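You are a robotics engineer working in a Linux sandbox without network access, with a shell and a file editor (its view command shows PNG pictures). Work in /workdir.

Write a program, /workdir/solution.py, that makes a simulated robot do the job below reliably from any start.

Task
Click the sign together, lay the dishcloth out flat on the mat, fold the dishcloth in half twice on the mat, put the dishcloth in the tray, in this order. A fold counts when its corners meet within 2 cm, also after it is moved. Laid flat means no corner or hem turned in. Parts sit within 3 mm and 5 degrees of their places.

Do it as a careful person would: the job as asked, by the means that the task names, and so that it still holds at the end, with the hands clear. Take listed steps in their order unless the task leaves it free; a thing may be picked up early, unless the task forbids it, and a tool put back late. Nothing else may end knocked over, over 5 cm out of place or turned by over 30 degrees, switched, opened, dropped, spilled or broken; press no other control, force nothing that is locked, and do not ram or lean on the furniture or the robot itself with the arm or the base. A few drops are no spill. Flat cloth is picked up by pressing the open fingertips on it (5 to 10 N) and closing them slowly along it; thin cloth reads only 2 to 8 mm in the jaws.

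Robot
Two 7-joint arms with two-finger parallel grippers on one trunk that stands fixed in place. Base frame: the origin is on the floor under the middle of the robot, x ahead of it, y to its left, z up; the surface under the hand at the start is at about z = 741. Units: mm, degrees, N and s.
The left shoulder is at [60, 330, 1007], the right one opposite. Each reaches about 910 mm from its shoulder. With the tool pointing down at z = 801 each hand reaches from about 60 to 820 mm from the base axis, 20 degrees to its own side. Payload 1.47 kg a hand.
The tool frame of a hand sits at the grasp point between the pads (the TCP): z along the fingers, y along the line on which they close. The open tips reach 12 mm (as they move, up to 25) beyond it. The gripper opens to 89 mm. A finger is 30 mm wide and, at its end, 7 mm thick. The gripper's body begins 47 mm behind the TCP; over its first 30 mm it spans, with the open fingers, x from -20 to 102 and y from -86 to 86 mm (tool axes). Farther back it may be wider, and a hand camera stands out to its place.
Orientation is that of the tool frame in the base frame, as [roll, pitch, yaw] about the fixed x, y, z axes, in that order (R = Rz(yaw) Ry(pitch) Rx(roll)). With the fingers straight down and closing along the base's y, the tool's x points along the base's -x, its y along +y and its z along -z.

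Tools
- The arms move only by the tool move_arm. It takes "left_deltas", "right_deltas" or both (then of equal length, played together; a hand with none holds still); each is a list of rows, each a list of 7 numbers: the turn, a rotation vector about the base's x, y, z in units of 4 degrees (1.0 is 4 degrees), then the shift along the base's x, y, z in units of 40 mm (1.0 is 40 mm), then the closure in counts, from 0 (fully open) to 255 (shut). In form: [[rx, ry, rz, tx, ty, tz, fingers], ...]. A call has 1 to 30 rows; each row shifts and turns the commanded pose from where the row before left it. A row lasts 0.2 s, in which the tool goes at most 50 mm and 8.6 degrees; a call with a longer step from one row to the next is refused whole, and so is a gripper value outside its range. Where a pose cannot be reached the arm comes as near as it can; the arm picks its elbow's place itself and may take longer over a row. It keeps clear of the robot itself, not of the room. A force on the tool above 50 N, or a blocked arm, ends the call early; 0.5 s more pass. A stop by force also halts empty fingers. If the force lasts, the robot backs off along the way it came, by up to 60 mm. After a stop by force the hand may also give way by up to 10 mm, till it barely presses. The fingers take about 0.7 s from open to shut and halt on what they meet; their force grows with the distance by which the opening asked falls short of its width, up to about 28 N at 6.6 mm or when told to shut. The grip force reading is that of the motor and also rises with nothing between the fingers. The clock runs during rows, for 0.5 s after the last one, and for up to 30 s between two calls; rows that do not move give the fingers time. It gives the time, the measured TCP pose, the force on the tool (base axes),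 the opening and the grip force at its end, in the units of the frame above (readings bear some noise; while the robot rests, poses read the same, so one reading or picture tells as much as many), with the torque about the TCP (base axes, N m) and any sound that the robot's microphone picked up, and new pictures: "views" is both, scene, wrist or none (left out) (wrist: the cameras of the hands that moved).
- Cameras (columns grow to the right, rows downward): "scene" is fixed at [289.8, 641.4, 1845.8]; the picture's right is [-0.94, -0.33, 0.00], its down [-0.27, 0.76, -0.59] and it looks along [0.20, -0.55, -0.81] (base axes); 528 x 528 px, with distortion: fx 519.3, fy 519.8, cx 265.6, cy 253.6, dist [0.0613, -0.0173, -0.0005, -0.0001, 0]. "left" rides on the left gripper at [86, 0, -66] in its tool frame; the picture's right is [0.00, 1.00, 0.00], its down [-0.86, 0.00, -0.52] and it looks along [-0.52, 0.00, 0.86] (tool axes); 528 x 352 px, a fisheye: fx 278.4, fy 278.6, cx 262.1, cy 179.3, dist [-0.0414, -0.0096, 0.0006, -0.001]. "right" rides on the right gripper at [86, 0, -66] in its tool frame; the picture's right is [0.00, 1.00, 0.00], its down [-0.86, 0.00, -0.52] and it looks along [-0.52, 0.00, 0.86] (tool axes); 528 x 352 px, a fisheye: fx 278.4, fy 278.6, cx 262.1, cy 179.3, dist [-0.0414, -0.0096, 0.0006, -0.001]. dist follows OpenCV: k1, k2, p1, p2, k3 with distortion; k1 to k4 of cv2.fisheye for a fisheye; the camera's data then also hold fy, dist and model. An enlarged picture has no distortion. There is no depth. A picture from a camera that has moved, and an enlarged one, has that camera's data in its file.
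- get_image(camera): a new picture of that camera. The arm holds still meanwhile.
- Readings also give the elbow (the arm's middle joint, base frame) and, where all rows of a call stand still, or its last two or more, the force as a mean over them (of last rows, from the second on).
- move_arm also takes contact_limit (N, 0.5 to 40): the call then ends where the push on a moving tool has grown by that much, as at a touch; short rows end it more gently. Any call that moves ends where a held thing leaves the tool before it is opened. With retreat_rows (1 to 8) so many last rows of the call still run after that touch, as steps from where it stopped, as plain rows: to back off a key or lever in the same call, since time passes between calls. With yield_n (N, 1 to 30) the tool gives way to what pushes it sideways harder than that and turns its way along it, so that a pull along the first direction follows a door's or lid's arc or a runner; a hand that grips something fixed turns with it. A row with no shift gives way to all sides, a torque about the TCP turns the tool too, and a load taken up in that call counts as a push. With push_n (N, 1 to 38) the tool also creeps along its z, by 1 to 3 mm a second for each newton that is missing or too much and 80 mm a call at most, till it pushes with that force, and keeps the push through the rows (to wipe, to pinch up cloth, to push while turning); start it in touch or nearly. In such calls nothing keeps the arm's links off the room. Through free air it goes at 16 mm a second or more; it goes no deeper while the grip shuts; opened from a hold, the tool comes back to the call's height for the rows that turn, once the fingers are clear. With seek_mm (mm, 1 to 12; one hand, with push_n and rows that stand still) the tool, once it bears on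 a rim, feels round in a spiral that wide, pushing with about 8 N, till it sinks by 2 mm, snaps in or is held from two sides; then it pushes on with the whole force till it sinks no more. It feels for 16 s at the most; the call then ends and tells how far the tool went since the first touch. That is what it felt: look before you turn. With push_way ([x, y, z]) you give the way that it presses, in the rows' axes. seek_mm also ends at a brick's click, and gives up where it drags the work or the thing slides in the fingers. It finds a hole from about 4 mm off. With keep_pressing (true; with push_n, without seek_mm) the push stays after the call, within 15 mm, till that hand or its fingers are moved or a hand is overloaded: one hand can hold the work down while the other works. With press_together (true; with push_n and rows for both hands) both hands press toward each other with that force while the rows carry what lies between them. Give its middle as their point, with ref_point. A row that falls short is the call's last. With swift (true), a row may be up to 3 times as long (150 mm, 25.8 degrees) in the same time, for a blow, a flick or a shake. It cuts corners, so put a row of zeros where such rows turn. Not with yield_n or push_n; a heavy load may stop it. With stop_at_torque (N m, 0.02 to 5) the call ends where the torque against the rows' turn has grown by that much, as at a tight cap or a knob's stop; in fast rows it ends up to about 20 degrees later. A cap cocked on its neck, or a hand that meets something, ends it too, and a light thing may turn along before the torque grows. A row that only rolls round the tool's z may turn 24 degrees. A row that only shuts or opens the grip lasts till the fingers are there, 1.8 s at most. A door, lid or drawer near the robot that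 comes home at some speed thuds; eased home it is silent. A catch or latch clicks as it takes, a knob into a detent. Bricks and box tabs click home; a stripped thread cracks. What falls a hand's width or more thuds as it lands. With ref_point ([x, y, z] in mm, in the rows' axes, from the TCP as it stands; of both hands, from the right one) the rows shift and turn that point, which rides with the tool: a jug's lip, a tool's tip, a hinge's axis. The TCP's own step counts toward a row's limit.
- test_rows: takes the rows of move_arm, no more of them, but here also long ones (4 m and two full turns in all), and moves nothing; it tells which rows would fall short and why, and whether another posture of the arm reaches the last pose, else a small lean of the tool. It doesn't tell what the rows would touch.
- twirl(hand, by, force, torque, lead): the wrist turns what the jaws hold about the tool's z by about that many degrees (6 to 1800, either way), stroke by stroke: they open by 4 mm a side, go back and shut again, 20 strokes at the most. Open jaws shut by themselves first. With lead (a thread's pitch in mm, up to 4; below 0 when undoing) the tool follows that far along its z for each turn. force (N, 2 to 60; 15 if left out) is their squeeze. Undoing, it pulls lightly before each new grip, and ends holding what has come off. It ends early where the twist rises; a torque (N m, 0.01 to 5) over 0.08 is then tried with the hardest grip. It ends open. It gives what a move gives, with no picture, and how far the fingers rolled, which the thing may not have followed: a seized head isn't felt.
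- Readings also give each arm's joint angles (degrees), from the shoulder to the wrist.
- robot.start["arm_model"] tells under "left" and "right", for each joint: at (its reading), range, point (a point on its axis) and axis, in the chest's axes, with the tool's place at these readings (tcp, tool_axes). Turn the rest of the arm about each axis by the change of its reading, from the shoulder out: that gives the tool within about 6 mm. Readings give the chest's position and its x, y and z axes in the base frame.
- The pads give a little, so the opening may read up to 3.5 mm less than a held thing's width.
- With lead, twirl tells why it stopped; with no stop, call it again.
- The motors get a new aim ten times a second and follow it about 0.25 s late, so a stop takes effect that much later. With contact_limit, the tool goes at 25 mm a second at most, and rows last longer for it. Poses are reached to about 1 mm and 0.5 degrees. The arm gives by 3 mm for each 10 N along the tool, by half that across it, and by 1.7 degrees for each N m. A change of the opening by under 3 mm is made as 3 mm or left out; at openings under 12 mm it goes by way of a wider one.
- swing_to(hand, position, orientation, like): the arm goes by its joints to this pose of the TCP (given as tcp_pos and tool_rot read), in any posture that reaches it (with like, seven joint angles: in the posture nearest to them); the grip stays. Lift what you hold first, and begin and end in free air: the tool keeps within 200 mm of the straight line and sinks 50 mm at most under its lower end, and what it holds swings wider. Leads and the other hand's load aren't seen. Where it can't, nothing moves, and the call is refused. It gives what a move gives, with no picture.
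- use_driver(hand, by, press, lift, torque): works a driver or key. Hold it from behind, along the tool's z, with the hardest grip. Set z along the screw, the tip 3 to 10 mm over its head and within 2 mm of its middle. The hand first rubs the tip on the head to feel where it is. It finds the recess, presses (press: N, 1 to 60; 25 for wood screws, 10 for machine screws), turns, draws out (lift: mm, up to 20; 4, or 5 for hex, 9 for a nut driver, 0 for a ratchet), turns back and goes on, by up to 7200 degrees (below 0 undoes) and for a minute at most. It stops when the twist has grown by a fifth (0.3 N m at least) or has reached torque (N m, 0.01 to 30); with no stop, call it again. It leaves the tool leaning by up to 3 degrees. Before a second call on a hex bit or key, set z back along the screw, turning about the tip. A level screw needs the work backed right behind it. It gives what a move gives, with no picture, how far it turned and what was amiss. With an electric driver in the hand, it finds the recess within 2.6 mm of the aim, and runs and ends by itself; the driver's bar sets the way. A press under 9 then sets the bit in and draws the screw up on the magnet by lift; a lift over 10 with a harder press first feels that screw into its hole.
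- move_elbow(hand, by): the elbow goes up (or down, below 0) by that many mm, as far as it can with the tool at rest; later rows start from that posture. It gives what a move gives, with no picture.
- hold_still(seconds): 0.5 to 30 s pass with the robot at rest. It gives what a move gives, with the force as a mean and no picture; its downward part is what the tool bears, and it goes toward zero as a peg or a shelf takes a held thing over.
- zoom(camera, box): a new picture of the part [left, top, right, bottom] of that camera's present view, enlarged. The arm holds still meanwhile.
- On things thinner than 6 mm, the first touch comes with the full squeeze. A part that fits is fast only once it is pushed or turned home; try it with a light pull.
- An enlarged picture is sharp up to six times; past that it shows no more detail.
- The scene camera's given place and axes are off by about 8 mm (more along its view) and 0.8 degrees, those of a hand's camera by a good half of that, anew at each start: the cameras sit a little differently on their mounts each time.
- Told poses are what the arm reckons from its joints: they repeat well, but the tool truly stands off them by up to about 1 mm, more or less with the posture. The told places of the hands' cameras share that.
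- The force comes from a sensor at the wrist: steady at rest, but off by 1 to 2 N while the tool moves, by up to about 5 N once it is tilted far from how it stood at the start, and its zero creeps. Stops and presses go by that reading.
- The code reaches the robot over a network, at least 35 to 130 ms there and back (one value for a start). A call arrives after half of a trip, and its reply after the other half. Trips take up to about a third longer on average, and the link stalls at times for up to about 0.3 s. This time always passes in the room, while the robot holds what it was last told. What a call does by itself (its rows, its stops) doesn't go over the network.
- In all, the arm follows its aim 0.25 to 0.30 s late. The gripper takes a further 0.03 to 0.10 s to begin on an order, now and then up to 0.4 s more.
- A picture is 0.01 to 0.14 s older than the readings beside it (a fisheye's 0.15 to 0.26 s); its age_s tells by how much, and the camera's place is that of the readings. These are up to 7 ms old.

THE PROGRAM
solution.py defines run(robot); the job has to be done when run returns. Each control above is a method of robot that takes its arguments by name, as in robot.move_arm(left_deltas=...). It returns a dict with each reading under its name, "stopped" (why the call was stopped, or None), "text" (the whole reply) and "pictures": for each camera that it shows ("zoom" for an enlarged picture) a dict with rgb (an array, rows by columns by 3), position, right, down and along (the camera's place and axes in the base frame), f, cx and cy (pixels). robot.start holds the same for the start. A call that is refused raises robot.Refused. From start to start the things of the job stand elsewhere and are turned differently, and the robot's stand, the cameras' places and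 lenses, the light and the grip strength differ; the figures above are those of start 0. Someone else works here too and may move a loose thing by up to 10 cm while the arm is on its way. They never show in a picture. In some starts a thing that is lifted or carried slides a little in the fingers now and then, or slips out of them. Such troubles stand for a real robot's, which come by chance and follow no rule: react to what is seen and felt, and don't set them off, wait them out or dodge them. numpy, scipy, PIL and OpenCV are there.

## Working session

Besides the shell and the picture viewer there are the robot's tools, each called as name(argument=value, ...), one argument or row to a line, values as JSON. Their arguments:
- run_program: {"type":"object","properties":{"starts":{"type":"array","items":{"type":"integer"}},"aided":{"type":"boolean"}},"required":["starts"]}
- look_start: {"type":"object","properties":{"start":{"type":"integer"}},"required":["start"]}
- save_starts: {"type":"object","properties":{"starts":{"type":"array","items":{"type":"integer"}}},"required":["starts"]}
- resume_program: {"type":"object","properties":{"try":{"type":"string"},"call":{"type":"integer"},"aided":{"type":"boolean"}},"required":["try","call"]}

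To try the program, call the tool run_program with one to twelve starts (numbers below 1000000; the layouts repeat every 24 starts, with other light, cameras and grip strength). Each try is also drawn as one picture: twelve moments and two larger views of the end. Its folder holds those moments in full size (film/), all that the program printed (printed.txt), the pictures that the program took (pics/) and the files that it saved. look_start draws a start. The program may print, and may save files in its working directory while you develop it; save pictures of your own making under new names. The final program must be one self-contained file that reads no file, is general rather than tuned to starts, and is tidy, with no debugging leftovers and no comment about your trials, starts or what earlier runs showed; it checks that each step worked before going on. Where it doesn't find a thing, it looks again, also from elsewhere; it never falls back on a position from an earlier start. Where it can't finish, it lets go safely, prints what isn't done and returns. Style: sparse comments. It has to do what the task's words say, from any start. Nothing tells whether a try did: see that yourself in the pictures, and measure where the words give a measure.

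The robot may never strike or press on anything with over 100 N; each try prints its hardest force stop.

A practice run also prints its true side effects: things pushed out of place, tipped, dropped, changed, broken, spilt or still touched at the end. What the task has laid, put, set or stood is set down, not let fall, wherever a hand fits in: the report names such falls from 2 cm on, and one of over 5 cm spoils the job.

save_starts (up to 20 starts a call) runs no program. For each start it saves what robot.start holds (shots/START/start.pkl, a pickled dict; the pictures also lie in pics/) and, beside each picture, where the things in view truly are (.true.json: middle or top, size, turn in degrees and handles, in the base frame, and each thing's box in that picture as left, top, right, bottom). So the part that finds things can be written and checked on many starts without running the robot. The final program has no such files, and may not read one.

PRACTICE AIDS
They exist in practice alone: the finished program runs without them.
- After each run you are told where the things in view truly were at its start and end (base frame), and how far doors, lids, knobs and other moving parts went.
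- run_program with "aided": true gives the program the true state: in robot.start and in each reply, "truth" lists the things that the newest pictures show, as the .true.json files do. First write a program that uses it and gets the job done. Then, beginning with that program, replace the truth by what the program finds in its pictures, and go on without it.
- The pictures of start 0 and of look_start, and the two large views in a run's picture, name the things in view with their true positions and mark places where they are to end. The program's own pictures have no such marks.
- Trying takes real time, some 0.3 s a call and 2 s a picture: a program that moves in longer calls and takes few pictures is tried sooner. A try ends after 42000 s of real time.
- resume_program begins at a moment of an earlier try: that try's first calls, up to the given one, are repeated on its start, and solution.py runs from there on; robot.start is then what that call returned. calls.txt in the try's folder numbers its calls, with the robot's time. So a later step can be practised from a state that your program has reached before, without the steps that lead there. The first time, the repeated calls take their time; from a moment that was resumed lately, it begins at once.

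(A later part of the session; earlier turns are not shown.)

```bash
cd /workdir; cat src/b_view.py src/c_fit.py src/d_parts.py
```

```text
# ---------------------------------------------------------------- cameras

class View:
    """A hand camera's picture; the mount is a turn and a shift that correct the told camera, in tool axes."""

    def __init__(self, picture, p, R, width, mount=np.zeros(6)):
        self.picture, self.p, self.R, self.width = picture, p, R, float(width)
        self.rgb = picture["rgb"].astype(np.float32)
        self.size = np.array(self.rgb.shape[1::-1])
        self.focal = np.array([picture["f"], picture.get("fy", picture["f"])])
        self.middle = np.array([picture["cx"], picture["cy"]])
        self.fisheye = picture["dist"] if picture.get("model") == "fisheye" else None
        self.mounted(mount)

    def mounted(self, mount):
        self.mount = mount
        twist = Rotation.from_rotvec(self.R @ mount[3:], degrees=True).as_matrix()
        self.origin = self.picture["position"] + self.R @ mount[:3]
        self.axes = np.array([self.picture[k] for k in ("right", "down", "along")]) @ twist.T
        return self

    def project(self, points):
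        q = (points - self.origin) @ self.axes.T
        if self.fisheye is None:
            return q[..., :2] / np.maximum(q[..., 2:], 1) * self.focal + self.middle
        r = norm(q[..., :2])[..., None] + 1e-9
        angle = np.minimum(np.arctan2(r, q[..., 2:]), 1.4)
        return q[..., :2] / r * angle * np.polyval([*self.fisheye[::-1], 1], angle ** 2) * self.focal + self.middle

    def rays(self, pixels):
        q = (np.asarray(pixels, float) - self.middle) / self.focal
        if self.fisheye is None:
            return unit(np.concatenate([q, np.ones_like(q[..., :1])], -1)) @ self.axes
        angle = r = norm(q)[..., None] + 1e-9
        for _ in range(6):
            angle = r / np.polyval([*self.fisheye[::-1], 1], angle ** 2)
        return np.concatenate([q / r * np.sin(angle), np.cos(angle)], -1) @ self.axes

    def onto(self, pixels, z):
        rays = self.rays(pixels)
        return self.origin + rays * (z - self.origin[2]) / np.minimum(rays[..., 2:], -1e-3)


class Eye:
    def __init__(self, hand):
        self.hand, self.mount, self.calibrated = hand, np.zeros(6), False
        start = hand.rig.robot.start
        first = start["pictures"].get(hand.side) or hand.rig.call("get_image", camera=hand.side)["pictures"][hand.side]
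        self.lens = View(first, hand.p, hand.R, hand.width)
        self.place = hand.R.T @ (first["position"] - hand.p)
        self.axis = hand.R.T @ first["along"]

    def view(self, picture):
        return View(picture, self.hand.p, self.hand.R, self.hand.width, self.mount)

    def wide(self):
        self.hand.rig.settle()
        return self.view(self.hand.rig.call("get_image", camera=self.hand.side)["pictures"][self.hand.side])

    def zoom(self, point, size):
        """An enlarged picture about this many millimetres across."""
        hand, lens = self.hand, self.lens.mounted(self.mount)
        hand.rig.settle()
        point = lens.p + lens.R @ hand.R.T @ (point - hand.p)
        half = np.clip(np.arctan(size / 2 / norm(point - lens.origin)) * lens.focal[0], 30, lens.size[1] / 2 - 1)
        middle = np.clip(lens.project(point), half, lens.size - half)
        box = [int(v) for v in (*(middle - half), *(middle + half))]
        return self.view(hand.rig.call("zoom", camera=hand.side, box=box)["pictures"]["zoom"])

    def pose(self, point, R, distance, pitch=0.0):
        """Where the TCP has to be to see the point at this distance, so many degrees above the picture's middle."""
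        return point - R @ (turn(Y, pitch) @ self.axis * distance + self.place)

    def vantages(self, point, azimuths, tilts, distances, pitch=12.0, alone=False):
        """Reachable, clear poses (p, R, q, strain) from which the point is seen."""
        hand = self.hand
        poses = [(self.pose(point, tool(azimuth, tilt), distance, pitch), tool(azimuth, tilt))
                 for azimuth in azimuths for tilt in tilts for distance in distances]
        q, strain = hand.chain.postures(*map(np.array, zip(*poses)))
        clear = hand.room(q, 89, alone=alone) > 12
        return [(*pose, q[i], strain[i]) for i, pose in enumerate(poses) if clear[i] and strain[i] < 9]
# ---------------------------------------------------------------- outlines

def block(x, y, z):
    return np.array(list(itertools.product(x, y, z)), float)


def barrel(rings, x=0.0):
    """A convex body of revolution about z, from (radius, height) pairs."""
    return np.array([(x + r * cos(a), r * sin(a), z) for r, z in rings for a in range(0, 360, 15)])


def fingers(width):
    w, t = width / 2, tip(width)
    pieces = (block((-15, 15), (w, w + 7), (t - 40, t)), block((-10, 10), (w + 7, w + 14), (t - 40, t - 13)),
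              block((-18, 18), (w - 1, w + 21), (t - 52, t - 33)), block((-19, 19), (max(w - 8, 2), w + 34), (t - 66, t - 50)),
              block((-20, 20), (max(w - 22, 0), w + 52), (t - 90, t - 62)))
    return [piece * (1, side, 1) for piece in pieces for side in (1, -1)]


PALM = [block((-52, 38), (-52, 52), (-260, -46)), block((30, 110), (-20, 20), (-125, -60))]


def placed(pieces, p, R):
    return [piece @ R.T + p for piece in pieces]


def stencil(view, pieces, margin=0.0):
    """The pixels that convex pieces cover, grown by a margin in pixels."""
    mask = np.zeros(view.rgb.shape[:2], np.uint8)
    for piece in pieces:
        ahead = piece[(piece - view.origin) @ view.axes[2] > 5]
        if len(ahead):
            hull = cv2.convexHull(np.clip(view.project(ahead) * 8, -30000, 30000).round().astype(np.int32))
            cv2.fillConvexPoly(mask, hull, 1, shift=3)
    return cv2.distanceTransform(1 - mask, cv2.DIST_L2, 3) <= margin


def own_hand(view, margin):
    return stencil(view, placed(fingers(view.width), view.p, view.R), margin)


def sample(image, pixels):
    pixels = np.asarray(pixels, np.float32)
    flat = pixels.reshape(len(pixels), -1, 2)
    values = cv2.remap(image.astype(np.float32), flat, None, cv2.INTER_LINEAR, borderMode=cv2.BORDER_REPLICATE)
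    return values.reshape(pixels.shape[:-1] + image.shape[2:])


def outline(view, pieces, screens, spacing):
    """Points on the outline of convex pieces that no screening box hides, and the outward normals in the picture."""
    flat = [view.project(piece).astype(np.float32) for piece in pieces]
    orders = [cv2.convexHull(corners, returnPoints=False)[:, 0] for corners in flat]
    points, normals = [], []
    for i, (piece, order) in enumerate(zip(pieces, orders)):
        for a, b in zip(order, np.roll(order, -1)):
            n = int(norm(piece[b] - piece[a]) / spacing + 0.6)
            along = flat[i][b] - flat[i][a]
            if n == 0 or norm(along) < 1.5:
                continue
            normal = unit([along[1], -along[0]])
            line = piece[a] + (piece[b] - piece[a]) * (ramp(n) - 0.5 / n)[:, None]
            for point, outside in zip(line, (view.project(line) + 2 * normal).tolist()):
                if all(j == i or cv2.pointPolygonTest(flat[j][orders[j]], outside, False) < 0 for j in range(len(pieces))):
                    points.append(point)
                    normals.append(normal)
    points, normals = np.reshape(points, (-1, 3)), np.reshape(normals, (-1, 2))
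    pixels = view.project(points)
    shown = ((pixels > 3) & (pixels < view.size - 4)).all(1)
    for box in screens:
        shown &= ~box.hides(view.origin, points, 1.5)
    return points[shown], normals[shown]


def edges(likeness, pixels, normals, reach):
    """Offset and height of the steepest fall in likeness along each normal; with several kinds of likeness any counts."""
    t = np.arange(-int(reach) - 4, int(reach) + 5)
    across = normals[:, None, None, ::-1] * (1, -1) * np.array([-2, 0, 2])[:, None]
    profile = sample(likeness, pixels[:, None, None] + normals[:, None, None] * t[:, None, None] + across).mean(2)
    fall = (profile[:, :-6] + 2 * profile[:, 1:-5] + 2 * profile[:, 2:-4]
            - 2 * profile[:, 4:-2] - 2 * profile[:, 5:-1] - profile[:, 6:]) / 5
    fall, t = fall if likeness.ndim == 2 else norm(np.maximum(fall, 0)), t[3:-3]
    best = 1 + (fall * (1 - 0.3 * (t / t[-1]) ** 2))[:, 1:-1].argmax(1)
    a, b, c = (fall[np.arange(len(best)), best + k] for k in (-1, 0, 1))
    return t[best] + np.clip((a - c) / (2 * np.minimum(a - 2 * b + c, -1e-6)), -1, 1), b


def fit(sights, p, R, freedom, reaches=(6, 4, 2, 1, 0.7), slack=0.0, contrast=0.12, spacing=1.5):
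    """Moves a model till its outline lies on the edges in the pictures.

    A sight is (view, likeness, screens, pieces); freedom is how far the model may be expected to shift and turn
    along its own axes, slack how far true edges may lie off it. Returns the pose and the share of the outline that an edge confirms.
    """
    freedom, state, support = np.array(freedom, float), np.zeros(6), 0.0

    def pose(v):
        return p + R @ (v[:3] * freedom[:3]), R @ Rotation.from_rotvec(v[3:] * freedom[3:], degrees=True).as_matrix()

    for reach in reaches:
        p1, R1 = pose(state)
        found, heights = [], []
        for view, likeness, screens, pieces in sights:
            points, normals = outline(view, placed(pieces, p1, R1), screens, spacing)
            if len(points):
                scale = view.focal[0] / norm(points - view.origin)
                offsets, height = edges(likeness, view.project(points), normals, max(2, (reach + slack) * scale.mean()))
                found.append((view, (points - p1) @ R1, view.project(points) + normals * offsets[:, None], normals / scale[:, None]))
                heights.append(height)
        if sum(map(len, heights)) < 12:
            return p1, R1, 0.0
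        heights = np.concatenate(heights)
        weights = np.clip(heights / contrast - 0.5, 0, 1)

        def misses(v):
            p2, R2 = pose(v)
            return np.concatenate([((view.project(local @ R2.T + p2) - target) * normal).sum(1) for view, local, target, normal in found])

        for _ in range(4):
            miss = misses(state)
            J = np.stack([(misses(state + 1e-3 * d) - miss) / 1e-3 for d in np.eye(6)], 1)
            weight = weights / (1 + (miss / (0.3 * reach + 2 * slack)) ** 2) ** 2 / (0.6 * reach) ** 2
            state = state - np.linalg.solve(J.T @ (J * weight[:, None]) + np.eye(6), J.T @ (weight * miss) + state)
        if reach >= 1:
            support = np.mean((np.abs(misses(state)) < reach + slack) & (heights > contrast))
    return *pose(state), support


# ---------------------------------------------------------------- the parts of the sign

def tint(weights):
    """A likeness made of weighted sums of the logarithms of red, green and blue."""
    return lambda view: np.log(cv2.GaussianBlur(view.rgb, (0, 0), 0.7) + 4) @ np.float32(weights)


def gleam(view):
    """Steel differs from the ground in hue and is lighter than its own shadow; its highlights are cut off."""
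    light = tint((0.4, 0.3, 0.3))(view)
    ground = np.log(cv2.medianBlur(np.uint8(view.rgb @ (0.4, 0.3, 0.3)), 151) + 4.0)
    return np.dstack([HUE(view), 0.95 * np.minimum(light - ground, 0.12)])


Grip = collections.namedtuple("Grip", "take hold width firm drawback")
WARM, RED, YELLOW, DARK = map(tint, ((1, 0, -1), (1, -1, 0), (0, 1, -1), (1, 0, -1.7)))
SOOTY = tint(((1, 3.5), (0, -3.5), (-1.7, 0)))
HUE = tint(np.kron(((1.5, 0.75), (0, -1.5), (-1.5, 0.75)), (1, -1)))
ANY = tint(np.kron(((0.3, 1, 0.5), (0.3, 0, -1), (0.3, -1, 0.5)), (1, -1)))


class Part:
    """Its own x runs along it and its z points up in the finished sign; the origin is in the middle of its underside."""

    solid, handles, spins = [], [], (0, 180)
    travel, resists, takes, slack = 11, 6, 37, 0
    shade, levels, core, lies, raised, facing = "black", (0.4,), 1, [(np.eye(3), 0)], 0, 0

    def __init__(self, p, R):
        self.holder, self.host, self.local = None, None, (np.array(p, float), R)
        self.confirmed, self.touches_cloth, self.fumbled, self.missed = False, False, 0, 0

    @property
    def pose(self):
        carrier = self.holder or self.host
        return self.local if carrier is None else (carrier.p + carrier.R @ self.local[0], carrier.R @ self.local[1])

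    def place(self, p, R, holder=None, host=None):
        self.holder, self.host = holder, host
        carrier = holder or host
        self.local = (p, R) if carrier is None else (carrier.R.T @ (p - carrier.p), carrier.R.T @ R)

    p = property(lambda self: self.pose[0])
    R = property(lambda self: self.pose[1])
    height = property(lambda self: max(piece[:, 2].max() for piece in self.solid))
    centre = property(lambda self: self.p + self.R[:, 2] * self.height / 2)
    crown = height
    name = property(lambda self: type(self).__name__.lower())

    def stands_on(self, other):
        return self is other or (self.host is not None and self.host.stands_on(other))

    def pieces(self):
        return placed(self.solid, *self.pose)

    def boxes(self):
        return boxed(self.solid, *self.pose)

    def balls(self):
        balls = np.vstack([balls_in(piece.min(0) - 1, piece.max(0) + 1, 6) for piece in self.solid])
        return np.c_[balls[:, :3] @ self.local[1].T + self.local[0], balls[:, 3]]

    def look(self):
        """The pieces whose outline shows in a picture, and the likeness that shows it."""
        return self.solid, DARK

    def guesses(self):
        """The poses that a rough sighting leaves open."""
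        return [(self.p + self.R @ shift, self.R) for shift in (0 * Y, 5 * Y, -5 * Y)]

    def read(self, view):
        """Settles what the outline leaves open."""

    def rests(self, spot):
        """Poses in which it can be put aside."""
        return [(spot, turn(Z, yaw)) for yaw in range(0, 360, 30)]

    def shifts(self, spot):
        """Poses in which a toppled part lies with its top toward the robot, so that a hand can stand it up."""
        spins = [turn(Z, yaw - bearing(self.R[:, 2])) for yaw in range(135, 226, 15) if abs(self.R[2, 2]) < 0.5]
        return [(at(spot, self.centre[2] + 1) + spin @ (self.p - self.centre), spin @ self.R) for spin in spins]

    def stances(self):
        """The orientations that it may take on as the fingers close, each with its drawback."""
        return [(self.R, 0.0)]

    def leans(self):
        return range(-60, 61, 10)

    def grips(self):
        p, R = self.pose
        floor = min(piece[:, 2].min() for piece in self.pieces())
        grips = []
        for (middle, size, firm), (stance, drawback), axis in itertools.product(self.handles, self.stances(), range(3)):
            width = size[axis]
            if abs(stance[2, axis]) > 0.3 or width > 80:
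                continue
            for y, lean in itertools.product((stance[:, axis], -stance[:, axis]), self.leans()):
                z = turn(y, lean) @ unit(y * y[2] - Z)
                axes = np.stack([np.cross(y, z), y, z], 1)
                tips = p + stance @ middle + 10 * z
                lowest = tips[2] - 15 * abs(axes[2, 0]) - (width / 2 + 12) * abs(y[2])
                tcp = tips + Z * max(0, floor + 1.3 - lowest) - tip(width) * z
                awkward = drawback + (width > 40) + 2 * (not firm) + (lean / 45) ** 2 * (self.name != "post")
                grips.append(Grip((R.T @ (tcp - p), R.T @ axes), (stance.T @ (tcp - p), stance.T @ axes),
                                  width, firm and width < 40, awkward))
        return grips


class Foot(Part):
    solid = [block((-55, 55), (-27.5, 27.5), (0, 14)), *(barrel([(4.4, 14), (4.4, 25)], x) for x in (-32, 32))]
    face = np.vstack([block((d - 55, 55 - d), (d - 27.5, 27.5 - d), (z,)) for d, z in ((0.25, 11.3), (0.9, 13), (3, 14))])

    def look(self):
        return [self.face], WARM


class Post(Part):
    """Polished: only what faces up shows, for the rest mirrors the table."""

    solid = [barrel([(9, 0), (9, 60)]), barrel([(4.4, 60), (4.4, 68.5), (3, 71)])]
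    handles = [((0, 0, 35), (18, 18, 71), True), ((0, 0, 14), (18, 18, 99), False), ((0, 0, 52), (18, 18, 99), False)]
    spins, shade, levels, core, lies = range(0, 360, 20), "steel", (0.8,), (0.85, 0.65, 1), [(turn(Y, 90), 0), (np.eye(3), 0.3)]
    upright = property(lambda self: self.R[2, 2] > 0.8)
    slack = property(lambda self: 0 if self.upright else 0.6)

    def look(self):
        if self.upright:
            return self.solid, ANY
        up = self.R[2]
        side = unit(np.cross(up, Z))
        arc = [s * side * across + up * height for across, height in ((7.4, 3), (6.4, 6.4), (3.4, 8.3)) for s in (1, -1)]
        return [np.array([q * scale + Z * z for q in arc for z in ends]) for scale, ends in ((1, (0, 60)), (0.55, (60, 70.5)))], gleam

    def guesses(self):
        ways = [self.R] if self.upright else [self.R, turn(Z, 180) @ self.R]
        return [(self.centre - R[:, 2] * back, R) for R in ways for back in ((35.5,) if self.upright else (18, 27, 36, 45))]

    def rests(self, spot):
        return [(spot + Z * 9 - heading(yaw) * 35, turn(Z, yaw) @ turn(Y, 90)) for yaw in range(0, 360, 30)]

    def stances(self):
        if self.upright:
            return [(self.R @ turn(Z, spin), 0.0) for spin in range(0, 90, 15)]
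        level = turn(Z, bearing(self.R[:, 2])) @ turn(Y, 90)
        return [(level @ turn(Z, spin), (spin / 9) ** 2) for spin in (-14, -7, 0, 7, 14)]

    def leans(self):
        return (-70, -55, 55, 70) if self.upright else (-35, -20, 0, 20, 35)


class Frame(Part):
    solid = [block((-46.7, 46.7), (-9.8, 9.8), (0, 17)), *(block((38 * s, 47 * s), (-4.4, 4.4), (17, 55.5)) for s in (1, -1))]
    handles = [((0, 0, 8.5), (94, 20, 17), True), *(((x, 0, 42), (9, 99, 99), False) for x in (42.5, -42.5))]
    crown, levels, lies = 17, (0.28, 0.6), [(np.eye(3), 0), (turn(X, 90), 0.15)]

    def look(self):
        return self.solid, DARK if self.holder or self.host or self.R[2, 2] > 0.9 else SOOTY


class Card(Part):
    solid, travel, resists, takes = [block((-42, 42), (-0.8, 0.8), (0, 60))], 39, 22, 10
    handles = [((0, 0, 49), (84, 2, 22), True)]
    shade, levels, raised, facing = "yellow", (0.3, 0.6, 0.9), 8, 0.5

    def look(self):
        return [block((-42, 42), (-0.7, 0.7), (0 if self.holder or self.host else 13, 60))], YELLOW

    def rests(self, spot):
        return []

    def stances(self):
        return [(turn(Z, bearing(self.R[:, 0])) @ turn(X, lean), (lean / 4) ** 2) for lean in (-6, -3, 0, 3, 6)]


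class Clip(Part):
    solid, travel, resists = [block((-34.8, 34.8), (-5.9, 5.9), (0, 29.7))], 10, 9.5
    handles = [((0, 0, 18), (70, 12, 99), True), ((0, 0, 15), (99, 99, 30), False)]
    shade, levels, lies = "red", (0.5, 0.9), [(np.eye(3), 0), (turn(X, 90), 0.15)]

    def look(self):
        return self.solid, RED

    def read(self, view):
        """Lying on its side, it shows its lettering toward its top."""
        if abs(self.R[2, 1]) > 0.5:
            lines = np.array([block(range(-18, 19), (6 * self.R[2, 1],), (z,)) for z in (7, 23)])
            lower, upper = sample(RED(view), view.project(lines @ self.R.T + self.p)).mean(1)
            if lower < upper:
                self.place(2 * self.centre - self.p, turn(Z, 180) @ self.R)


def screens(rig, part):
    """What may stand between a camera and this part."""
    return ([box for other in rig.parts if other is not part for box in other.boxes()] + rig.fixtures.get("block", [])
            + [box for hand in rig.hands for box in boxed(fingers(hand.width) + PALM, hand.p, hand.R)])


def measure(rig, part, views, shift, twist, reaches=(8, 5, 3, 2, 1, 0.6), axes=np.eye(3)):
    """Fits the part and all on it to the pictures; it may shift and twist by about so much along the given axes."""
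    (p, R), pivot, sights = part.pose, part.centre, []
    for member in (other for other in rig.parts if other.stands_on(part)):
        pieces, likeness = member.look()
        local = [(piece - pivot) @ axes for piece in placed(pieces, *member.pose)]
        sights += [(view, likeness(view), screens(rig, member), local) for view in views]
    p1, R1, support = fit(sights, pivot, axes, np.maximum([*shift, *twist], 0.01), reaches, part.slack)
    if support > 0.35:
        part.place(p1 + R1 @ axes.T @ (p - pivot), R1 @ axes.T @ R, part.holder, part.host)
    return support


def calibrate(hand, foot):
    """Finds how the camera really sits on the hand, from views of the foot's top."""
    eye, p, R = hand.eye, at(foot.p, TABLE), foot.R
    hand.other.park()
    spots = eye.vantages(p, hand.outward(p) + np.arange(-90, 91, 30), (15, 35, 55), (215, 260))
    chosen = sorted(spots, key=lambda spot: spot[3])[:1]
    for _ in range(min(6, len(spots) - 1)):
        chosen.append(max(spots, key=lambda spot: min(norm(turn_between(spot[1], other[1])) for other in chosen) - spot[3]))
    seen = []
    for spot in sorted(chosen, key=lambda spot: spot[2][6]):
        hand.go(*spot[:3])
        view = eye.zoom(p, 165)
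        p1, R1, support = fit([(view, WARM(view), screens(hand.rig, foot), [foot.face])], p, R,
                              (8, 8, 8, 2, 2, 3), (16, 12, 8, 5, 3, 2, 1, 0.6, 0.4), spacing=2)
        if support > 0.6:
            seen.append((view, view.project(foot.face @ R1.T + p1)))
    if len(seen) < 4:
        raise Failed("the foot is not where it was seen")

    def misses(v):
        face = foot.face @ (turn(Z, v[9]) @ R).T + p + v[6:9]
        return np.ravel([(view.mounted(v[:6]).project(face) - corners) * norm(p - view.origin) / view.focal[0]
                         for view, corners in seen])

    v = least_squares(lambda v: np.r_[misses(v) / 0.4, v[:3] / 4, v[3:6] / 0.4, v[8] / 0.5], np.zeros(10), loss="soft_l1").x
    if misses(v).std() > 0.8:
        raise Failed("the views of the foot do not agree")
    eye.mount, eye.calibrated = v[:6], True
    foot.place(at(p + v[6:9], TABLE), turn(Z, v[9]) @ R)
```

```bash
cd /workdir; cat src/e_chart.py src/f_plan.py
```

```text
# ---------------------------------------------------------------- finding things

# Ranges of log R/G, log B/G and log G, each less the table's own.
SHADES = {
    "table": ((-0.09, 0.06), (-0.10, 0.20), (-1.2, 0.5)),
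    "mat": ((0.04, 0.135), (-0.32, -0.19), (-0.3, 0.5)),
    "tray": ((-0.14, 0.15), (-0.45, -0.15), (0.42, 2)),
    "paper": ((0.11, 0.25), (-0.30, -0.12), (0.05, 2)),
    "black": ((0.08, 0.26), (-0.25, -0.09), (-1.5, -0.1)),
    "steel": ((0.09, 0.24), (-0.225, -0.08), (0.0, 2)),
    "red": ((0.62, 3), (-0.45, 0.05), (-1.5, 0.3)),
    "yellow": ((0.1, 0.55), (-3, -0.58), (-1, 2)),
    "brown": ((0.27, 0.62), (-0.95, -0.37), (-0.9, 0.6)),
    "cloth": ((0.145, 3), (-0.37, -0.19), (-1.3, 2)),
}
CELL = 2.0
KIT = ((Foot, 1), (Card, 1), (Clip, 1), (Frame, 1), (Post, 2))
OUTLOOKS = {"left": ((430, 400), (640, 420), (640, 140)), "right": ((640, -60), (640, -350), (440, -130))}


def shades(view):
    """The picture's colours less those of the table, which is the bluest large thing in it."""
    r, g, b = np.log(cv2.GaussianBlur(view.rgb, (0, 0), 0.9) + 4).transpose(2, 0, 1)
    colours = np.stack([r - g, b - g, g], -1)
    lit = colours[g > np.percentile(g, 90) - 1.3]
    blueness = lit[:, 1] - lit[:, 0]
    mode = np.percentile(blueness, 96)
    for _ in range(3):
        mode = np.median(blueness[np.abs(blueness - mode) < 0.08])
    return colours - np.median(lit[np.abs(blueness - mode) < 0.08], 0)


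def grown(mask, mm):
    """The mask grown by so many millimetres, or shrunk if below zero."""
    if mm < 0:
        return ~grown(~mask, -mm)
    return cv2.distanceTransform(np.uint8(~mask), cv2.DIST_L2, 5) <= mm / CELL


def largest(mask):
    _, labels, stats, _ = cv2.connectedComponentsWithStats(np.uint8(mask))
    return labels == 1 + stats[1:, 4].argmax() if len(stats) > 1 else mask


def footprint(pieces, half):
    mask = np.zeros((2 * half + 1, 2 * half + 1), np.uint8)
    for piece in pieces:
        cv2.fillConvexPoly(mask, cv2.convexHull(np.int32((piece[:, 1::-1] / CELL + half) * 16)), 1, shift=4)
    return mask > 0


def share(layer, mask):
    """The mean of a layer under a mask, for each place of the mask."""
    return cv2.filter2D(layer, -1, np.float32(mask) / mask.sum(), borderType=cv2.BORDER_CONSTANT)


class Chart:
    """The table seen from above, put together from wide pictures."""

    def __init__(self, views, low=(130, -720), high=(1030, 800)):
        self.views = views
        self.grid = np.stack(np.meshgrid(*(np.arange(a, a + (b - a) // (4 * CELL) * 4 * CELL - 1, CELL) for a, b in zip(low[:2], high[:2])), indexing="ij"), -1)
        self.colours = [shades(view) for view in views]
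        self.free = [~own_hand(view, 5 if view.mount.any() else 16) & (colours[..., 2] > -1.7)
                     for view, colours in zip(views, self.colours)]

    def cover(self, pieces, margin=5):
        """Leaves out whatever these pieces account for."""
        self.free = [free & ~stencil(view, pieces, margin) for view, free in zip(self.views, self.free)]

    def layer(self, shade, z):
        """For each cell at this height, how far the pictures show this shade there; steep views count most."""
        coarse = cv2.resize(self.grid, None, fx=0.25, fy=0.25)
        points = np.dstack([coarse, np.full(coarse.shape[:2], z)])
        low, high = np.transpose(SHADES[shade])
        shown, seen = 0, 0.02
        for view, colours, free in zip(self.views, self.colours, self.free):
            pixels, weight = (cv2.resize(np.float32(values), self.grid.shape[1::-1])
                              for values in (view.project(points), unit(view.origin - points)[..., 2] ** 6))
            match = ((colours > low) & (colours < high)).all(-1) & free
            both = cv2.remap(np.float32(np.dstack([match, free])), pixels, None, cv2.INTER_LINEAR)
            shown, seen = shown + both[..., 0] * weight, seen + both[..., 1] * weight
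        return shown / seen

    def best(self, score, yaws):
        """The best value, place and yaw of a map that is made for each yaw."""
        found = []
        for yaw in yaws:
            values = score(turn(Z, yaw))
            cell = np.unravel_index(values.argmax(), values.shape)
            found.append((values[cell], at(self.grid[cell], TABLE), yaw))
        return max(found, key=lambda way: way[0])

    def slab(self, evidence, size, yaws):
        piece = block((-size[0] / 2, size[0] / 2), (-size[1] / 2, size[1] / 2), (0,))

        def score(R):
            return share(evidence, footprint([piece @ R.T], int(norm(piece[0]) / CELL) + 2))

        return self.best(score, self.best(score, yaws)[2] + np.arange(-2, 2.1, 0.5))

    def find(self, kind, allowed):
        """Score and pose for each way in which such a part may lie, the likeliest first."""
        found = [(self.spot(kind, R, allowed), handicap) for R, handicap in kind.lies]
        return [way[0] for way in sorted(found, key=lambda way: way[1] - way[0][0])]

    def spot(self, kind, R, allowed):
        """Score and pose of the likeliest part of this kind that lies in orientation R, at any yaw."""
        model = kind(Z * 0, R)
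        pieces = placed(model.solid, -model.centre, R)
        floor, top = np.vstack(pieces)[:, 2].min(), np.vstack(pieces)[:, 2].max()
        cuts = [(self.layer(kind.shade, round(TABLE + kind.raised + (top - floor) * level)),
                 [piece * kind.core for piece in pieces if piece[:, 2].min() <= floor + (top - floor) * level <= piece[:, 2].max()])
                for level in kind.levels]
        clutter = 0.5 * self.layer("cloth", 741) + self.layer("brown", 750) if kind is Post else 0

        def score(spin):
            masks = [footprint(placed(cut, 0, spin), 44) for _, cut in cuts]
            around = grown(masks[0], 20) & ~grown(masks[0], 10)
            inside = np.mean([share(layer, mask) for (layer, _), mask in zip(cuts, masks)], 0)
            return (inside - share(0.7 * cuts[0][0] + clutter, around)) * allowed

        value, p, yaw = self.best(score, range(0, 360 if kind is Frame else 180, 10))
        return value, (p + Z * (kind.raised - floor) - turn(Z, yaw) @ model.centre, turn(Z, yaw) @ R)


def look_over(rig, shift=0):
    """Wide pictures of the whole table, each with the camera that took it."""
    views = {}
    for hand in rig.hands:
        hand.other.park()
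        hand.grip(89)
        for place in OUTLOOKS[hand.side]:
            place = at(place, TABLE) + shift * Y - abs(shift) * X
            R = tool(0 if place[0] > 560 else hand.outward(place), 31)
            hand.go(hand.eye.pose(place, R, 390), R)
            views[hand.eye.wide()] = hand.eye
    return views


def find_furniture(rig, chart):
    """Places the table's edges, the mat, the leaflet and the carton."""
    table, paper = chart.layer("table", 741), chart.layer("paper", 741)
    rig.low, rig.high = np.percentile(chart.grid[grown(grown(table > 0.5, -8), 8)], (0.05, 99.95), axis=0)
    sure, p, yaw = chart.slab(chart.layer("mat", 741) - table, (330, 460), range(-16, 17, 4))
    rig.mat = at(p, MAT), yaw

    def foot_line(R):
        bands = ([block((0, 24), (-210, 210), (0,))], [block((-20, 0), (-210, 210), (0,))],
                 [block((0, 24), (212 * s, 240 * s), (0,)) for s in (1, -1)])
        return sum(share(layer, footprint(placed(band, 0, R), 130)) for layer, band in zip((paper, table, table / 2), bands))

    upright, p, yaw = chart.best(foot_line, range(-40, 41, 2))
    if sure < 0.5 or upright < 1.5:
        raise Failed("the mat and the leaflet are not in sight")
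    R = turn(Z, yaw)
    rig.fixtures = {"leaflet": [Box(p + R @ (96 + 46 * s, 0, 133), R @ turn(Y, -19 * s), (12, 424, 284)) for s in (1, -1)]}
    brown = largest(grown(grown(chart.layer("brown", 810) > 0.5, -25), 25))
    if brown.any():
        middle, size, yaw = cv2.minAreaRect(np.float32(chart.grid[brown]))
        rig.fixtures["carton"] = [Box(at(middle, TABLE + 58), turn(Z, yaw), (*np.maximum(np.add(size, 30), 200), 116))]


def find_tray(rig, chart):
    evidence = chart.layer("tray", 803) - chart.layer("table", 803) - chart.layer("mat", 803)
    evidence -= chart.grid[..., 1] > rig.mat[0][1] - 150
    sure, p, yaw = chart.slab(evidence, (406, 274), range(-90, 90, 4))
    dbg2('tray sure %.2f' % sure, p, yaw)  #dbg
    if sure < 0.3:
        raise Failed("the tray is not in sight")
    rig.fixtures["tray"] = [Box(p + Z * 32, turn(Z, yaw), (412, 280, 64))]


def mask_known(rig, chart, sought=None):
    """Covers all that is known in the pictures and returns the cells in which a part could be."""
    lettering = Box(rig.mat[0] - heading(rig.mat[1]) * 141, turn(Z, rig.mat[1]), (16, 120, 1))
    for view, free in zip(chart.views, chart.free):
        ground = view.onto(np.indices(view.size).T, TABLE)[..., :2]
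        free &= ((ground > rig.low + 10) & (ground < rig.high - 10)).all(-1)
    for box in itertools.chain([lettering], *(boxes for name, boxes in rig.fixtures.items()
                                              if name != "block" or type(sought) is not Card)):
        chart.cover([box.lattice()], 4)
    for part in rig.parts:
        if not part.stands_on(sought):
            chart.cover(part.pieces(), 2)
    allowed = ((chart.grid > rig.low + 25) & (chart.grid < rig.high - 25)).all(-1)
    return allowed & (rig.fixtures["leaflet"][0].distance(np.dstack([chart.grid, np.full(allowed.shape, TABLE)])) > 4)


def find_parts(rig, views):
    """Adds the parts that are not accounted for, leaving out places where a closer look has shown nothing."""
    chart = Chart(views, rig.low, rig.high)
    free = mask_known(rig, chart) * np.clip(1.25 - norm(chart.grid - rig.mat[0][:2]) / 1500, 0, 1)
    for kind, count in KIT:
        allowed = free.copy()
        for part in rig.doubted:
            allowed *= (norm(chart.grid - part.centre[:2]) > 30) | (type(part) is not kind)
        for _ in range(count - len(rig.all(kind))):
            sure, pose = chart.find(kind, allowed)[0]
            if sure > 0.33:
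                rig.parts.append(kind(*pose))
                chart.cover(rig.parts[-1].pieces(), 6)


def settle_on(rig, part, views, reach):
    """Fits a part that rests on the table; returns the share of its outline that the pictures confirm."""
    lean, rise = 3 if part.name == "card" else 0, 0.3 if views[0].mount.any() else 5
    return measure(rig, part, views, (reach, reach, rise), (lean, 0, reach),
                   [r for r in (12, 8, 5, 3, 2, 1, 0.6) if r <= 1.5 * reach], turn(Z, bearing(part.R[:, 0])))


def recognise(rig, part, eye):
    """Searches for the part around its last place and measures it."""
    kind, before = type(part), part.pose
    chart = Chart([eye.wide()], part.centre - 170, part.centre + 170)
    nearness = np.clip(1.1 - norm(chart.grid - part.centre[:2]) / 400, 0, 1)
    found = chart.find(kind, mask_known(rig, chart, part) * nearness)
    if found[0][0] < 0.25:
        return False
    sightings = [kind(p, R @ turn(Z, 180) if kind is Foot and R[:, 0] @ part.R[:, 0] < 0 else R)
                 for sure, (p, R) in found[:None if rig.disturbed else 1] if sure > 0.25]
    view, fits = eye.zoom(sightings[0].centre, 170), []
    for guess in (guess for sighting in sightings for guess in sighting.guesses()):
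        part.place(*guess)
        fits.append((settle_on(rig, part, [view], 6) - 0.17 * (kind is Post and part.upright), part.pose))
    support, pose = max(fits, key=lambda way: way[0])
    part.confirmed = support > 0.63
    part.place(*(pose if part.confirmed else before))
    if part.confirmed:
        part.read(view)
        chart.cover(part.pieces(), 3)
        cloth = grown(grown(chart.layer("cloth", TABLE + 5) > 0.5, -6), 6)
        part.touches_cloth = (cloth & (norm(chart.grid - part.centre[:2]) < 30)).sum() > 10
        dbg2('near cloth', part.name, np.min(norm(chart.grid - part.centre[:2])[cloth], initial=200).round(), part.touches_cloth)  #dbg
        if kind is Card:
            rig.fixtures["block"] = [Box(at(part.p, TABLE + 10), turn(Z, bearing(part.R[:, 0])), (76, 28, 20))]
    return part.confirmed


def inspect(rig, part):
    """Looks at a part from close by, from several places if need be; tells whether it is there."""
    hands = sorted((hand for hand in rig.hands if not hand.held), key=lambda hand: norm(part.p - hand.chain.shoulder))
    tried = []
    for hand in hands:
        spots = hand.eye.vantages(part.centre, hand.outward(part.p) + np.arange(-70, 71, 35), (20, 35, 50), (250,), alone=True)

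        def drawback(spot):
            ray = unit(part.centre - spot[0] - spot[1] @ hand.eye.place)
            return (spot[3] + 8 * (1 + ray[2]) + 12 * abs(abs(ray @ part.R[:, 1]) - part.facing)
                    + sum(max(0, 40 - norm(turn_between(R, spot[1]))) for R in tried) / 4)

        for _ in range(min(len(spots), 3 - len(tried))):
            spot = min(spots, key=drawback)
            tried.append(spot[1])
            hand.other.park()
            hand.grip(89)
            hand.go(*spot[:3])
            if recognise(rig, part, hand.eye):
                return True
    return False


def take_stock(rig, views, kinds):
    """Finds parts in the wide pictures and keeps those of these kinds only if a closer look bears them out."""
    for _ in range(4):
        find_parts(rig, views)
        wrong = [part for kind in kinds for part in rig.all(kind) if not (part.host or part.confirmed or inspect(rig, part))]
        rig.doubted += wrong
        rig.parts = [part for part in rig.parts if part not in wrong]
        if not wrong:
            return


def survey(rig):
    """Charts the table and calibrates both cameras on the sign's foot."""
    views = {}
    for shift in (0, 60, -60):
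        views.update(look_over(rig, shift))
        try:
            chart = Chart(list(views))
            find_furniture(rig, chart)
            find_tray(rig, chart)
            take_stock(rig, list(views), [Foot])
            for foot, hand in itertools.product(rig.all(Foot), rig.hands):
                if not hand.eye.calibrated:
                    calibrate(hand, foot)
        except Failed as why:
            print(f"Looking again: {why}.")
        if all(hand.eye.calibrated for hand in rig.hands):
            break
        rig.parts, rig.doubted = [], []
    else:
        raise Failed("the things on the table were not found")
    chart = Chart([view.mounted(eye.mount) for view, eye in views.items()])
    find_furniture(rig, chart)
    find_tray(rig, chart)
    rig.parts = rig.all(Foot)
    take_stock(rig, chart.views, [kind for kind, _ in KIT])


# ---------------------------------------------------------------- choosing grips

HOVER = 50.0


def compose(pose, local):
    return pose[0] + pose[1] @ local[0], pose[1] @ local[1]


def opening_for(width):
    return float(np.clip(width + 15, 28, 89))


def effort(hand, grips, poses, part=None):
    """How hard each grip is in each pose, infinite if impossible: as the part is taken, or as the given part is held."""
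    cost, free = np.full((len(grips), len(poses)), np.inf), []
    for (i, grip), (j, pose) in itertools.product(enumerate(grips), enumerate(poses)):
        p, R = compose(pose, grip.hold if part else grip.take)
        if norm(p - 240 * R[:, 2] - hand.chain.shoulder) > 760 or R[2, 2] > -0.1:
            continue
        balls = hand.shape(p + np.outer((0, 0.4, 1), Z * HOVER), np.tile(R, (3, 1, 1)), opening_for(grip.width))
        above = balls[0, :, 2] - balls[0, :, 3] - TABLE
        gap = hand.rig.clearance(balls, [part], floor=False).min()
        if gap > 2 and above.min() > -1 and above[balls[0, :, 3] > 8].min() > 5:
            free.append((i, j, p, R, max(0, 6 - gap) / 2))
    if free:
        i, j, p, R, tight = map(np.array, zip(*free))
        q, strain = hand.chain.postures(p, R)
        strain = np.maximum(strain, hand.chain.solve(p + Z * HOVER, R, q, relax=0)[1])
        clear = hand.rig.clearance(hand.chain.links(q), [part]) > 10
        cost[i, j] = np.where((strain < 25) & clear, strain + tight, np.inf)
    return cost


def best_few(hand, grips, cost, count):
    order = np.argsort(cost)[:min(count, np.isfinite(cost).sum())]
    return hand, [grips[i] for i in order], np.array(cost)[order]


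def cheapest(ways, poses, part):
    """For each pose, the (cost, hand, grip) that brings the part there best."""
    best = [(np.inf, None, None)] * len(poses)
    for hand, grips, cost in ways:
        total = effort(hand, grips, poses, part) + cost[:, None]
        for j in range(len(poses) if grips else 0):
            if total[:, j].min() < best[j][0]:
                best[j] = total[:, j].min(), hand, grips[total[:, j].argmin()]
    return best


def plan(rig, part, seat, spot):
    """Hand, grip, pose and whether that is the seat or only a step toward it on the spot; None if no hand can take the part."""
    seats, rests = [(seat[0], seat[1] @ turn(Z, spin)) for spin in part.spins], part.rests(spot)
    grips = part.grips()
    costs = [effort(hand, grips, [part.pose])[:, 0] + [grip.drawback for grip in grips] for hand in rig.hands]

    def takes(suitable, count):
        return [best_few(hand, grips, np.where(suitable, cost, np.inf), count) for hand, cost in zip(rig.hands, costs)]

    plans = [(*way, pose, True) for way, pose in zip(cheapest(takes([grip.firm for grip in grips], 20), seats, part), seats)]
    if min(way[0] for way in plans) > 9 and rests:
        finals = [grip for grip in type(part)(*rests[0]).grips() if grip.firm and grip.drawback < 2]
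        onward = [best_few(hand, finals, effort(hand, finals, seats, part).min(1) + [grip.drawback for grip in finals], 4)
                  for hand in rig.hands]
        rise = np.array([rests[0][1][2] @ grip.hold[1] for grip in grips])
        first = cheapest(takes((rise[:, 0] > -0.7) & (rise[:, 2] < -0.45), 8), rests, part)
        for (cost, hand, grip), then, pose in zip(first, cheapest(onward, rests, part), rests):
            plans.append((0.6 * (cost + then[0]) + 5, hand, grip, pose, False))
    if min(way[0] for way in plans) > 25 and rests:
        shifts = part.shifts(spot)
        plans += [(25 + cost, hand, grip, pose, False) for (cost, hand, grip), pose in zip(cheapest(takes(True, 8), shifts, part), shifts)]
    best = min(plans, key=lambda way: way[0])
    return best[1:] if best[0] < 60 else None


def way_out(rig, part, spot):
    """The stance in which the nearly shut fingertips, pressing on the part, draw it to where it lies freer."""
    shifts = np.array([heading(yaw) * length for yaw in range(0, 360, 15) for length in (45, 85, 125)])
    steps = np.linspace(0, shifts, 13).swapaxes(0, 1)
    gaps = rig.clearance(part.balls() + np.pad(steps, ((0, 0), (0, 0), (0, 1)))[:, :, None], [part], floor=False)
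    ends = part.centre + shifts
    merit = np.minimum(gaps[:, -1], 70) - norm(ends - spot) / 4
    possible = (gaps.min(1) > np.minimum(gaps[:, 0], 6) - 1.5) & ((ends[:, :2] > rig.low + 60) & (ends[:, :2] < rig.high - 60)).all(1)
    top = at(part.pieces()[0].mean(0), part.pieces()[0][:, 2].max() + 3)
    length = bearing(part.R[:, 2 if type(part) is Post else 0])
    tools = [(tool(length + spin, tilt, roll), abs(tilt) / 10 + abs(roll) / 6)
             for spin in (0, 180) for tilt in (0, 25, -25, 45) for roll in (0, 20, -20, 35, -35)]
    for i in sorted(np.flatnonzero(possible), key=lambda i: -merit[i])[:6]:
        tracks = [[(top + step - R[:, 2] * tip(10) + Z * 15 * abs(R[2, 0]), R) for step in steps[i]] for R, _ in tools]
        choices = [stance for hand in rig.hands for stance in stances(hand, tracks, 10, np.array([cost for _, cost in tools]), 4, [part])]
        if choices:
            return easiest(choices)
    raise Failed(f"no hand can get at the {part.name}")
```

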